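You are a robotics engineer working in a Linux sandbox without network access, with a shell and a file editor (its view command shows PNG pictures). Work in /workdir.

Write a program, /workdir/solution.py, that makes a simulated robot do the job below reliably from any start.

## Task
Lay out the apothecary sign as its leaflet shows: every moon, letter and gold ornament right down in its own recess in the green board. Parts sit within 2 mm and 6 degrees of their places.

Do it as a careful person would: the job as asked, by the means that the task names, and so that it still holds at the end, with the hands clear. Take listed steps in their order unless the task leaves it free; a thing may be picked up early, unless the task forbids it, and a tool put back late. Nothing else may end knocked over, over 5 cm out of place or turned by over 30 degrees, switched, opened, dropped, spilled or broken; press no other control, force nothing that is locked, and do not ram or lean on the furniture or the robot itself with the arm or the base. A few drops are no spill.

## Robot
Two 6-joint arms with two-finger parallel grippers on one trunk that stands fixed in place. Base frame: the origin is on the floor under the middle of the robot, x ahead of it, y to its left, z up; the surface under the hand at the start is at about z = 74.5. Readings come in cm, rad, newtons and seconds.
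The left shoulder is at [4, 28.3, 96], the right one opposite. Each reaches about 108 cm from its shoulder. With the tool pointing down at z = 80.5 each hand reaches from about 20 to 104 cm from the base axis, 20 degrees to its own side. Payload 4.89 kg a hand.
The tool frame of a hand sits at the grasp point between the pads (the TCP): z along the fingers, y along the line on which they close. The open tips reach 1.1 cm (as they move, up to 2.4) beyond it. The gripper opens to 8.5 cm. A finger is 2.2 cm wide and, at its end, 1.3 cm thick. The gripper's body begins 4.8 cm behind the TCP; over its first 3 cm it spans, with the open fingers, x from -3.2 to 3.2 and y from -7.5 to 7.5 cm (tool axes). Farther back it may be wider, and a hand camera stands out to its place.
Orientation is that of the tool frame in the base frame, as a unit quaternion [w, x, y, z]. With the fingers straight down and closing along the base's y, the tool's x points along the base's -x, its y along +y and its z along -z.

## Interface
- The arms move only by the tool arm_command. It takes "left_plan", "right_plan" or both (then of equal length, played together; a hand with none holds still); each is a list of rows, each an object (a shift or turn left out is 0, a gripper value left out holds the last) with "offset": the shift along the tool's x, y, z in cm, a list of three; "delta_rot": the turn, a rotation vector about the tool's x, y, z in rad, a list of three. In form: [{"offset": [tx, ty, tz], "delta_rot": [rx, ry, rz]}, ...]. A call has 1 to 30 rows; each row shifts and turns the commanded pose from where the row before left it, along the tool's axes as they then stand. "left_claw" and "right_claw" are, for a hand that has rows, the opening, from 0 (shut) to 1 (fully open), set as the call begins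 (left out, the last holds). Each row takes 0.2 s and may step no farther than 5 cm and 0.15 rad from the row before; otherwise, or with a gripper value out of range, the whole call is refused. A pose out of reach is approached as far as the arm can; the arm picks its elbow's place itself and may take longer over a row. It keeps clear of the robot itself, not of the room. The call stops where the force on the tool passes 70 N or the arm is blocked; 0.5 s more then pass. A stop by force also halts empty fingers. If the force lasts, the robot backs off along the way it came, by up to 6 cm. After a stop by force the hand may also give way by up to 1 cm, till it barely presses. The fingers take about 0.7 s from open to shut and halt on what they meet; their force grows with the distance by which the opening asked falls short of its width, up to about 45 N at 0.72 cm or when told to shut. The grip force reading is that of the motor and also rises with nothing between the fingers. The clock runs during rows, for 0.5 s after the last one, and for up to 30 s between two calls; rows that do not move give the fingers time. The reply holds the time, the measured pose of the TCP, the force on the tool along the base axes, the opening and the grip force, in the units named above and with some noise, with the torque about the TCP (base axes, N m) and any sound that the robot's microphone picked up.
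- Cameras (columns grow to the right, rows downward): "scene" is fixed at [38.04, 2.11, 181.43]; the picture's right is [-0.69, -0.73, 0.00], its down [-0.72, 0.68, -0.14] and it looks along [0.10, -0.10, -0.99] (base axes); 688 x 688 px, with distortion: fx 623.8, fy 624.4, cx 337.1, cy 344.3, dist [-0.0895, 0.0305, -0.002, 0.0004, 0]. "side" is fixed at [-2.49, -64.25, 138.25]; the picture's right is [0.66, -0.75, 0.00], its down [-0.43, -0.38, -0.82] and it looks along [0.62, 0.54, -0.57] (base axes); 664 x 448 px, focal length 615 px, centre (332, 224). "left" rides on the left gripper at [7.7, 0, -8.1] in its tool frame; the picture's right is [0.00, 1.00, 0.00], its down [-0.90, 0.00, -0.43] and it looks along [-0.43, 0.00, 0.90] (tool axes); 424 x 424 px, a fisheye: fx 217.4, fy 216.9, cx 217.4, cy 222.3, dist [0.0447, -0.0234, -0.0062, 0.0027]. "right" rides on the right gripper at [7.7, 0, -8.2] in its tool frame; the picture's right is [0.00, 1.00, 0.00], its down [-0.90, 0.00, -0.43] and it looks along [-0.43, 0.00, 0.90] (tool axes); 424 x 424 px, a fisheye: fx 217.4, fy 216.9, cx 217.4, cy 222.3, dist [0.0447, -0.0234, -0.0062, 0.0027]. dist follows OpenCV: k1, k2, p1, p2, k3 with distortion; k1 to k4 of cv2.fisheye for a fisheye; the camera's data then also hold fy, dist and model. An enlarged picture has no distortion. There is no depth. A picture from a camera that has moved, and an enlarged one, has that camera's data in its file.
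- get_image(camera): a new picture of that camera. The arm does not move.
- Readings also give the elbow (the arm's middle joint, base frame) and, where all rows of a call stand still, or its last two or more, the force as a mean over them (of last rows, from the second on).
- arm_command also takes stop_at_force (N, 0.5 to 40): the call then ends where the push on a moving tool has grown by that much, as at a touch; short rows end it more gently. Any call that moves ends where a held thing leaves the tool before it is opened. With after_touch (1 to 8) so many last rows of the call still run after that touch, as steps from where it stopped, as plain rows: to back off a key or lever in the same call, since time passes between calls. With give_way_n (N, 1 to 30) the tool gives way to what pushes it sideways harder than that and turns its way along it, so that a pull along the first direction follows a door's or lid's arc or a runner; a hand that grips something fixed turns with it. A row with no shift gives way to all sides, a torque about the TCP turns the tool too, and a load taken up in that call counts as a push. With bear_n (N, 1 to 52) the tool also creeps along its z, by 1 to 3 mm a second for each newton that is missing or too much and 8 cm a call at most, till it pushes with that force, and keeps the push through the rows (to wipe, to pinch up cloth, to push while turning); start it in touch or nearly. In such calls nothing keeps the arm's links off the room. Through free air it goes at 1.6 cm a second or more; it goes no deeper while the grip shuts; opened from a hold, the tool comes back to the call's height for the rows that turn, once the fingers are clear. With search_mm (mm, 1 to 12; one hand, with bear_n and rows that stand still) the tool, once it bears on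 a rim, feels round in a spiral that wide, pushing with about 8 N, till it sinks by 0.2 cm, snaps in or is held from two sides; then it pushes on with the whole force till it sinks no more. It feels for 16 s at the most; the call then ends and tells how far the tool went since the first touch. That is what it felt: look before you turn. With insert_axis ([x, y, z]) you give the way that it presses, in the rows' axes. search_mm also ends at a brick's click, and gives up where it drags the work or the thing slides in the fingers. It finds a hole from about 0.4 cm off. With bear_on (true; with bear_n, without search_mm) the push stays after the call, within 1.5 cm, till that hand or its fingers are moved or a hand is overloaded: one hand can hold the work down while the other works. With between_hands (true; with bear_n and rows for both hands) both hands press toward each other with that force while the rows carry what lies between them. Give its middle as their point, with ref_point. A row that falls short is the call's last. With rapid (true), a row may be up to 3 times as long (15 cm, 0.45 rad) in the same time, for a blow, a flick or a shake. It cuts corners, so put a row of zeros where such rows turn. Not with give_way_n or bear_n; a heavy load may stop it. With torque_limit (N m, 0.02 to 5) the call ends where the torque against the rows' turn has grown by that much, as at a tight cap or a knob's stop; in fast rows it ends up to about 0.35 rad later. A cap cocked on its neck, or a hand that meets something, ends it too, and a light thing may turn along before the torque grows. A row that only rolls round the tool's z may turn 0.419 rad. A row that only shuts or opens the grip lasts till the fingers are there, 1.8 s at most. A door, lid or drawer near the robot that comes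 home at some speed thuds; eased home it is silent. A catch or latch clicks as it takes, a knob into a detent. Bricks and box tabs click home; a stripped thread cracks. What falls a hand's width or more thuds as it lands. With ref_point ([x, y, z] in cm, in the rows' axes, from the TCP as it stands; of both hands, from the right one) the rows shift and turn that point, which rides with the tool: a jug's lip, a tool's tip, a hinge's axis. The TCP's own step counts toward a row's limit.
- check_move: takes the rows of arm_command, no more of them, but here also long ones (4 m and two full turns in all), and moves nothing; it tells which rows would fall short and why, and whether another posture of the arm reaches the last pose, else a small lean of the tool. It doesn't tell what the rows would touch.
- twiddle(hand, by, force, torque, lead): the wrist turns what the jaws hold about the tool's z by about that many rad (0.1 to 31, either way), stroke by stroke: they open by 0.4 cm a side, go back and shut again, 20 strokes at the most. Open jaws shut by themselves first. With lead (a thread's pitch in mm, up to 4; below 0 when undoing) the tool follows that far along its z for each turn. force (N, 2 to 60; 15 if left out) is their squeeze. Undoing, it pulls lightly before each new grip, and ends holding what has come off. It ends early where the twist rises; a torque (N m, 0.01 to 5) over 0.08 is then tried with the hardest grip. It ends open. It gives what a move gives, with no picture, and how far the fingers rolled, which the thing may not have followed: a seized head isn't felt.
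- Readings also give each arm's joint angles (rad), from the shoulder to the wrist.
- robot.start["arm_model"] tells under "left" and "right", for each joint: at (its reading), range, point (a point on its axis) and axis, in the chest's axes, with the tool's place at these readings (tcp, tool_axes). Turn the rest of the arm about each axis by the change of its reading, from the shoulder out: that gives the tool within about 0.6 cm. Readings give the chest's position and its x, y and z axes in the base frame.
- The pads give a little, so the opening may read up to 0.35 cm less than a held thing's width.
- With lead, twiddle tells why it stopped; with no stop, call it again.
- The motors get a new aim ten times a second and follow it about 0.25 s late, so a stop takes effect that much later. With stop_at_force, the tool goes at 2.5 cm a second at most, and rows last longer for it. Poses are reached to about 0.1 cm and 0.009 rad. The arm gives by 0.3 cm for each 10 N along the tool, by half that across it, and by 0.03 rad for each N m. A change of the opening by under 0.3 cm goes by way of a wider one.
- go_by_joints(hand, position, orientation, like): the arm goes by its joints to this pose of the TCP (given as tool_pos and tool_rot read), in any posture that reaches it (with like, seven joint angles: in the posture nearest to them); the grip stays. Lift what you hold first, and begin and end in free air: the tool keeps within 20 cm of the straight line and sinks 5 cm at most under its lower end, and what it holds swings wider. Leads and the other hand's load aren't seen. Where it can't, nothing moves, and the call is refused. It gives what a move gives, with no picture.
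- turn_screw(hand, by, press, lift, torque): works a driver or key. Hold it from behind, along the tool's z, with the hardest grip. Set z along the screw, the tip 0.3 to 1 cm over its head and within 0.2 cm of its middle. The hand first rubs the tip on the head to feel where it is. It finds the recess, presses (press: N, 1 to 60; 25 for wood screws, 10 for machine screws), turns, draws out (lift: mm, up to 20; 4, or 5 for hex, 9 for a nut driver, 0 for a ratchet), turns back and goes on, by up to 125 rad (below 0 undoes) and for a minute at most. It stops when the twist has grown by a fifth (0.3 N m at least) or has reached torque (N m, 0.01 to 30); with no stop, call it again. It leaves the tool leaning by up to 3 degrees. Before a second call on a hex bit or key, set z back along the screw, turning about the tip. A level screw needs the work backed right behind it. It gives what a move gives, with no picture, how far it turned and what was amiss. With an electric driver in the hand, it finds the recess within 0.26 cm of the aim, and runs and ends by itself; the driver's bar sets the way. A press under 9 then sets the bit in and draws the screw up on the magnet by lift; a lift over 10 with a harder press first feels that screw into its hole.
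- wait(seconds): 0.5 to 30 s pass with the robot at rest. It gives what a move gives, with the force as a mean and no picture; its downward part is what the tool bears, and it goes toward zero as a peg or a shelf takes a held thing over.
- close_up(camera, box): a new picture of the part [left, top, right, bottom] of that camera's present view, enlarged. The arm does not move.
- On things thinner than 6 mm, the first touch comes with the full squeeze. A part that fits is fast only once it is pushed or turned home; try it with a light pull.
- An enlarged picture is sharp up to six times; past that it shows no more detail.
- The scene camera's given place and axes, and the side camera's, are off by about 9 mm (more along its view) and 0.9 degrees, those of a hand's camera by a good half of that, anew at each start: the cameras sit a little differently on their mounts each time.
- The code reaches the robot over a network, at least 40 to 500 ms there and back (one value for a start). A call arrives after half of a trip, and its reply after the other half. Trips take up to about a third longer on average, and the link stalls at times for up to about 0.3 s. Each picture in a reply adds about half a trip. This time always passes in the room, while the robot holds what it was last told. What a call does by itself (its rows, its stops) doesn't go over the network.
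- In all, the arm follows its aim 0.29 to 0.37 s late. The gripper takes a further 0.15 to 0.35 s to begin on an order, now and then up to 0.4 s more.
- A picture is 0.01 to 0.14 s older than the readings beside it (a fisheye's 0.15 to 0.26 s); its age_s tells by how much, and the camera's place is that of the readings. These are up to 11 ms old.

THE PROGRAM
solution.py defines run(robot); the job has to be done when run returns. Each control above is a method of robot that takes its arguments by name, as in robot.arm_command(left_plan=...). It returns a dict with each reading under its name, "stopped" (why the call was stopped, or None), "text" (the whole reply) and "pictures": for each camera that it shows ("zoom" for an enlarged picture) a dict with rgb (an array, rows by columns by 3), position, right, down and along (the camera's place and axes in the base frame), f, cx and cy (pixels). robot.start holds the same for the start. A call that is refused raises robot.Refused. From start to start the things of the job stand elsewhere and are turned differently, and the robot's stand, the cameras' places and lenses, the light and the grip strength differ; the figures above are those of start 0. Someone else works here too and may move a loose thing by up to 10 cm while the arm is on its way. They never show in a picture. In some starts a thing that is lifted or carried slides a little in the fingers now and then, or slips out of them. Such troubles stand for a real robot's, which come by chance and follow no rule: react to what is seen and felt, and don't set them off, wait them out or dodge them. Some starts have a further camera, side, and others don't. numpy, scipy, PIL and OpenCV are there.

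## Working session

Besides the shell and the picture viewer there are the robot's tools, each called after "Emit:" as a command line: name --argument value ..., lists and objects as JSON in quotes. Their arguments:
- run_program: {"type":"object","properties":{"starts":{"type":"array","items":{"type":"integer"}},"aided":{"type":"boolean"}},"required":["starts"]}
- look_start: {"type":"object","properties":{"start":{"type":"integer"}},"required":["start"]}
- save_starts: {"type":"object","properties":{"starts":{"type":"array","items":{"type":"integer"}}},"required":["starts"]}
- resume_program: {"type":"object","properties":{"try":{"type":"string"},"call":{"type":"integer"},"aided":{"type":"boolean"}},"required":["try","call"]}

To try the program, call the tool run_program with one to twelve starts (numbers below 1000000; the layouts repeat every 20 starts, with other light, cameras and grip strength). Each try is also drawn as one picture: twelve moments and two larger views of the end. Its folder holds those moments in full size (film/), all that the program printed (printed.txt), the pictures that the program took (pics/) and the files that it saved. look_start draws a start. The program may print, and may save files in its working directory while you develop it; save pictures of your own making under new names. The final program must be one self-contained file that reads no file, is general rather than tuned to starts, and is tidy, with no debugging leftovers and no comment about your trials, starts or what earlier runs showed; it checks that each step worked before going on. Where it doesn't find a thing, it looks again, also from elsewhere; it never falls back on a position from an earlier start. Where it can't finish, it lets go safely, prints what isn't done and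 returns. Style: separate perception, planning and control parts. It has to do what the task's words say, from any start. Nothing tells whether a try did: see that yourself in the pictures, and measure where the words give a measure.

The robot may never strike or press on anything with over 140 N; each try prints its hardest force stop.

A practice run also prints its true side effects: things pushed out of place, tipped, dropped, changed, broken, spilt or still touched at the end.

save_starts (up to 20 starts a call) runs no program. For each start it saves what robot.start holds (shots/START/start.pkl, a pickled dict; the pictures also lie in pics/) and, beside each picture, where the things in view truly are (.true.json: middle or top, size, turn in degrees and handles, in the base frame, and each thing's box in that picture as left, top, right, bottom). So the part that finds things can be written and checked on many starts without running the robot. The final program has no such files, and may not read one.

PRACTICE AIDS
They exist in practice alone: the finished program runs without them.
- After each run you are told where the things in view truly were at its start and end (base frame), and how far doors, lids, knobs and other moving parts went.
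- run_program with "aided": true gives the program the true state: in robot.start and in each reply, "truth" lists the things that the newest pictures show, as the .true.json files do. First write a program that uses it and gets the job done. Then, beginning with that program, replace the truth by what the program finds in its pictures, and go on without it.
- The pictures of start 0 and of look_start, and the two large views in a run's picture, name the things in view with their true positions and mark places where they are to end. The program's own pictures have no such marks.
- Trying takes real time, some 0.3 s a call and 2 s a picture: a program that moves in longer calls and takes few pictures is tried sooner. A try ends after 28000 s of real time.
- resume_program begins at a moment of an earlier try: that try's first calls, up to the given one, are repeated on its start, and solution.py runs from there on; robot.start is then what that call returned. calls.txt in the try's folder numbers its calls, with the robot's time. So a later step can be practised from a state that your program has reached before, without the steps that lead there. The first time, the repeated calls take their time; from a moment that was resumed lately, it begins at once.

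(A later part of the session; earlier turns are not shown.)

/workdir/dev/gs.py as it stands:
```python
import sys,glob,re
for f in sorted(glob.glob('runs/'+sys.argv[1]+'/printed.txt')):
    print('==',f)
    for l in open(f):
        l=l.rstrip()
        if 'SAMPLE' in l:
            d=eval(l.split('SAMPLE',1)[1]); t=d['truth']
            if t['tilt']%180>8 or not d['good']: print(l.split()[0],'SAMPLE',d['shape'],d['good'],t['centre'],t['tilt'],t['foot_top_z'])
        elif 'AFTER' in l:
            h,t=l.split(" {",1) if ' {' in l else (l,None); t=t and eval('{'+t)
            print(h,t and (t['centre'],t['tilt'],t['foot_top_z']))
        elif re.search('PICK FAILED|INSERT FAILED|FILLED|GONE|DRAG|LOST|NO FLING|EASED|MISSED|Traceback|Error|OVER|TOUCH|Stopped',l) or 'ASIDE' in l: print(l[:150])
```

Emit:
run_program --starts '[1,7,14,19]' --aided true

```text
start 1: the program ran to its end; ended at 2366 s after 936 calls; force stops 0; side effects: none; picture: runs/030_start1/film.png
truly, at the start (base frame, cm): recessed sign board middle [64.9, -2.5, 75.2], turned -91.0 degrees; full moon middle [53.6, 37.3, 75.1], turned 127.0 degrees; gibbous moon middle [50.9, -26.3, 75.1], turned -178.0 degrees; half moon middle [51.2, -34.4, 75.1], turned -109.0 degrees; thick crescent moon middle [47.6, 22.2, 75.1], turned 58.0 degrees; crescent moon middle [46.9, -18.4, 75.1], turned 34.0 degrees; thin crescent moon middle [60.4, 33.0, 75.1], turned 34.0 degrees; sign letter a middle [74.4, 36.6, 75.1], turned -61.0 degrees; sign letter f middle [57.7, 24.6, 75.1], turned -80.0 degrees; sign letter a middle [50.8, -44.0, 75.1], turned 162.0 degrees; sign letter e middle [71.1, 30.5, 75.1], turned -127.0 degrees; sign letter r middle [46.7, 32.6, 75.1], turned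 163.0 degrees; sign letter i middle [60.6, -38.5, 75.1], turned 37.0 degrees; sign letter e middle [60.4, -30.6, 75.1], turned 98.0 degrees; sign letter s middle [45.8, -10.3, 75.1], turned -162.0 degrees; gold scroll middle [70.1, -28.0, 75.2], turned 85.0 degrees
truly, at the end (base frame, cm): recessed sign board middle [64.9, -2.5, 75.2], turned -91.0 degrees; full moon middle [53.6, 37.3, 75.1], turned 127.0 degrees; gibbous moon middle [50.9, -26.3, 75.1], turned -178.0 degrees; half moon middle [59.0, 0.7, 75.7], turned -93.0 degrees; thick crescent moon middle [58.9, -4.6, 75.7], turned -90.0 degrees; crescent moon middle [58.4, -9.7, 75.7], turned -88.0 degrees; thin crescent moon middle [57.8, -14.9, 75.7], turned -91.0 degrees; sign letter a middle [74.4, 36.6, 75.1], turned -61.0 degrees; sign letter f middle [57.7, 24.6, 75.1], turned -80.0 degrees; sign letter a middle [49.9, -45.9, 75.1], turned 165.0 degrees; sign letter e middle [71.1, 30.5, 75.1], turned -127.0 degrees; sign letter r middle [46.7, 32.6, 75.1], turned 163.0 degrees; sign letter i middle [60.6, -38.5, 75.1], turned 37.0 degrees; sign letter e middle [60.4, -30.6, 75.1], turned 98.0 degrees; sign letter s middle [45.8, -10.3, 75.1], turned -162.0 degrees; gold scroll middle [70.1, -28.0, 75.2], turned 85.0 degrees
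s.
Not done: the letter E is not in its recess.
Not done: the letter F is not in its recess.
Not done: the letter A is not in its recess.
Not done: the gold crest is not in its recess.
Not done: the left gold scroll is not in its recess.
Not done: the right gold scroll is not in its recess.
cpu 355
...................................................................................................
...................................................................................................
...................................................................................................
...................................................................................................
...................................................................................................
...................................................................................................
...................................................................................................
...................................................................................................
...................................................................................................
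...................................................................................................
...................................................................................................
...................................................................................................
...................................................................................................
...................................................................................................
...................................................................................................
...................................................................................................
...................................................................................................
...................................................................................................
...................................................................................................
...................................................................................................
...................................................................................................
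...................................................................................................

start 7: the program ran to its end; ended at 1628 s after 665 calls; force stops 0; side effects: none; picture: runs/030_start7/film.png
truly, at the start (base frame, cm): recessed sign board middle [57.1, -11.8, 75.2], turned 1.0 degrees; full moon middle [41.4, 29.8, 75.1], turned -77.0 degrees; gibbous moon middle [51.1, -41.0, 75.1], turned -44.0 degrees; half moon middle [40.9, -37.7, 75.1], turned -170.0 degrees; thick crescent moon middle [47.3, 6.6, 75.1], turned 53.0 degrees; crescent moon middle [51.5, -33.0, 75.1], turned -35.0 degrees; thin crescent moon middle [40.5, 6.4, 75.1], turned -88.0 degrees; sign letter a middle [70.5, 27.2, 75.1], turned -96.0 degrees; sign letter f middle [49.2, 13.0, 75.1], turned -48.0 degrees; sign letter a middle [49.2, -47.9, 75.1], turned -84.0 degrees; sign letter e middle [41.7, 15.3, 75.1], turned -81.0 degrees; sign letter r middle [50.9, 28.4, 75.1], turned -143.0 degrees; sign letter i middle [81.7, -41.6, 75.1], turned -172.0 degrees; sign letter e middle [72.8, -36.5, 75.1], turned 32.0 degrees; sign letter s middle [44.6, -31.7, 75.1], turned -102.0 degrees; gold scroll middle [60.8, -32.8, 75.2], turned 103.0 degrees
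truly, at the end (base frame, cm): recessed sign board middle [57.1, -11.8, 75.2], turned 1.0 degrees; full moon middle [41.4, 29.8, 75.1], turned -77.0 degrees; gibbous moon middle [51.1, -41.0, 75.1], turned -44.0 degrees; half moon middle [54.3, -17.8, 75.7], turned 1.0 degrees; thick crescent moon middle [59.4, -17.8, 75.7], turned 2.0 degrees; crescent moon middle [64.6, -17.8, 75.7], turned 1.0 degrees; thin crescent moon middle [69.8, -18.3, 75.7], turned 2.0 degrees; sign letter a middle [71.4, 27.7, 75.1], turned -97.0 degrees; sign letter f middle [49.2, 13.0, 75.1], turned -48.0 degrees; sign letter a middle [49.2, -47.9, 75.1], turned -84.0 degrees; sign letter e middle [41.7, 15.3, 75.1], turned -81.0 degrees; sign letter r middle [50.9, 28.4, 75.1], turned -143.0 degrees; sign letter i middle [81.7, -41.6, 75.1], turned -172.0 degrees; sign letter e middle [72.8, -36.5, 75.1], turned 32.0 degrees; sign letter s middle [44.6, -31.7, 75.1], turned -102.0 degrees; gold scroll middle [60.8, -32.8, 75.2], turned 103.0 degrees
s.
Not done: the letter E is not in its recess.
Not done: the letter F is not in its recess.
Not done: the letter A is not in its recess.
Not done: the gold crest is not in its recess.
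Not done: the left gold scroll is not in its recess.
Not done: the right gold scroll is not in its recess.
cpu 375
...................................................................................................
...................................................................................................
...................................................................................................
...................................................................................................
...................................................................................................
...................................................................................................
...................................................................................................
...................................................................................................
...................................................................................................
...................................................................................................
...................................................................................................
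...................................................................................................
...................................................................................................
...................................................................................................
...................................................................................................
...................................................................................................
...................................................................................................
...................................................................................................
...................................................................................................
...................................................................................................
...................................................................................................
...................................................................................................

start 14: the program ran to its end; ended at 1454 s after 558 calls; force stops 0; side effects: none; picture: runs/030_start14/film.png
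truly, at the start (base frame, cm): recessed sign board middle [68.3, 6.2, 75.2], turned -102.0 degrees; full moon middle [52.3, 45.8, 75.1], turned -69.0 degrees; gibbous moon middle [49.0, -23.3, 75.1], turned 14.0 degrees; half moon middle [60.3, -32.7, 75.1], turned 177.0 degrees; thick crescent moon middle [52.6, 31.1, 75.1], turned -75.0 degrees; crescent moon middle [64.7, -18.3, 75.1], turned 72.0 degrees; thin crescent moon middle [61.9, 39.6, 75.1], turned 98.0 degrees; sign letter a middle [73.3, 45.2, 75.1], turned -152.0 degrees; sign letter f middle [60.2, 29.9, 75.1], turned -69.0 degrees; sign letter a middle [66.2, -34.4, 75.1], turned -77.0 degrees; sign letter e middle [60.8, 44.7, 75.1], turned -135.0 degrees; sign letter r middle [56.0, 36.0, 75.1], turned -101.0 degrees; sign letter i middle [74.1, -31.1, 75.1], turned -47.0 degrees; sign letter e middle [62.5, -26.5, 75.1], turned -94.0 degrees; sign letter s middle [56.6, -22.4, 75.1], turned -161.0 degrees; gold scroll middle [80.0, -19.3, 75.2], turned 88.0 degrees
truly, at the end (base frame, cm): recessed sign board middle [68.3, 6.2, 75.2], turned -102.0 degrees; full moon middle [52.3, 45.8, 75.1], turned -69.0 degrees; gibbous moon middle [49.0, -23.3, 75.1], turned 14.0 degrees; half moon middle [63.1, 10.3, 75.7], turned -102.0 degrees; thick crescent moon middle [62.0, 5.2, 75.7], turned -102.0 degrees; crescent moon middle [60.7, 0.2, 75.7], turned -103.0 degrees; thin crescent moon middle [59.0, -4.8, 75.7], turned -100.0 degrees; sign letter a middle [73.3, 45.2, 75.1], turned -152.0 degrees; sign letter f middle [60.2, 29.9, 75.1], turned -69.0 degrees; sign letter a middle [66.2, -34.4, 75.1], turned -77.0 degrees; sign letter e middle [60.8, 44.7, 75.1], turned -135.0 degrees;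 sign letter r middle [56.0, 36.0, 75.1], turned -101.0 degrees; sign letter i middle [74.8, -32.8, 75.1], turned -47.0 degrees; sign letter e middle [61.7, -27.6, 75.1], turned -95.0 degrees; sign letter s middle [56.6, -22.4, 75.1], turned -161.0 degrees; gold scroll middle [80.0, -19.3, 75.2], turned 88.0 degrees
s.
Not done: the letter E is not in its recess.
Not done: the letter F is not in its recess.
Not done: the letter A is not in its recess.
Not done: the gold crest is not in its recess.
Not done: the left gold scroll is not in its recess.
Not done: the right gold scroll is not in its recess.
cpu 176
...................................................................................................
...................................................................................................
...................................................................................................
...................................................................................................
...................................................................................................
...................................................................................................
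...................................................................................................
...................................................................................................
...................................................................................................
...................................................................................................
...................................................................................................
...................................................................................................
...................................................................................................
...................................................................................................
...................................................................................................
...................................................................................................
...................................................................................................
...................................................................................................
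...................................................................................................
...................................................................................................
...................................................................................................
...................................................................................................

start 19: the program ran to its end; ended at 2460 s after 1067 calls; force stops 0; side effects: none; picture: runs/030_start19/film.png
truly, at the start (base frame, cm): recessed sign board middle [60.1, 14.0, 75.2], turned -89.0 degrees; full moon middle [40.7, 52.4, 75.1], turned 167.0 degrees; gibbous moon middle [42.8, -17.6, 75.1], turned -63.0 degrees; half moon middle [63.4, -17.1, 75.1], turned 21.0 degrees; thick crescent moon middle [41.7, 28.2, 75.1], turned -66.0 degrees; crescent moon middle [42.0, -8.1, 75.1], turned 138.0 degrees; thin crescent moon middle [57.6, 37.8, 75.1], turned -90.0 degrees; sign letter a middle [62.1, 48.7, 75.1], turned -121.0 degrees; sign letter f middle [49.2, 37.3, 75.1], turned -113.0 degrees; sign letter a middle [45.4, -25.6, 75.1], turned 72.0 degrees; sign letter e middle [52.6, 52.1, 75.1], turned -129.0 degrees; sign letter r middle [42.0, 39.8, 75.1], turned 17.0 degrees; sign letter i middle [52.1, -12.6, 75.1], turned -173.0 degrees; sign letter e middle [51.3, -19.5, 75.1], turned -93.0 degrees; sign letter s middle [59.2, -8.5, 75.1], turned -98.0 degrees; gold scroll middle [73.0, -22.4, 75.2], turned -99.0 degrees
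truly, at the end (base frame, cm): recessed sign board middle [60.2, 13.9, 75.2], turned -90.0 degrees; full moon middle [40.7, 52.4, 75.1], turned 167.0 degrees; gibbous moon middle [42.8, -17.6, 75.1], turned -63.0 degrees; half moon middle [54.3, 16.9, 75.7], turned -88.0 degrees; thick crescent moon middle [54.3, 11.7, 75.7], turned -89.0 degrees; crescent moon middle [54.0, 6.5, 75.7], turned -89.0 degrees; thin crescent moon middle [59.8, 25.6, 76.2], turned 63.0 degrees; sign letter a middle [62.1, 48.7, 75.1], turned -121.0 degrees; sign letter f middle [49.2, 37.3, 75.1], turned -113.0 degrees; sign letter a middle [45.4, -25.6, 75.1], turned 72.0 degrees; sign letter e middle [52.6, 52.1, 75.1], turned -129.0 degrees; sign letter r middle [42.0, 39.8, 75.1], turned 17.0 degrees; sign letter i middle [52.1, -12.6, 75.1], turned -173.0 degrees; sign letter e middle [51.3, -19.5, 75.1], turned -93.0 degrees; sign letter s middle [59.2, -8.5, 75.1], turned -98.0 degrees; gold scroll middle [73.0, -22.4, 75.2], turned -99.0 degrees
s.
Not done: the letter E is not in its recess.
Not done: the letter F is not in its recess.
Not done: the letter A is not in its recess.
Not done: the gold crest is not in its recess.
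Not done: the left gold scroll is not in its recess.
Not done: the right gold scroll is not in its recess.
cpu 397
...................................................................................................
...................................................................................................
...................................................................................................
...................................................................................................
...................................................................................................
...................................................................................................
...................................................................................................
...................................................................................................
...................................................................................................
...................................................................................................
...................................................................................................
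...................................................................................................
...................................................................................................
...................................................................................................
...................................................................................................
...................................................................................................
...................................................................................................
...................................................................................................
...................................................................................................
...................................................................................................
...................................................................................................
...................................................................................................
```

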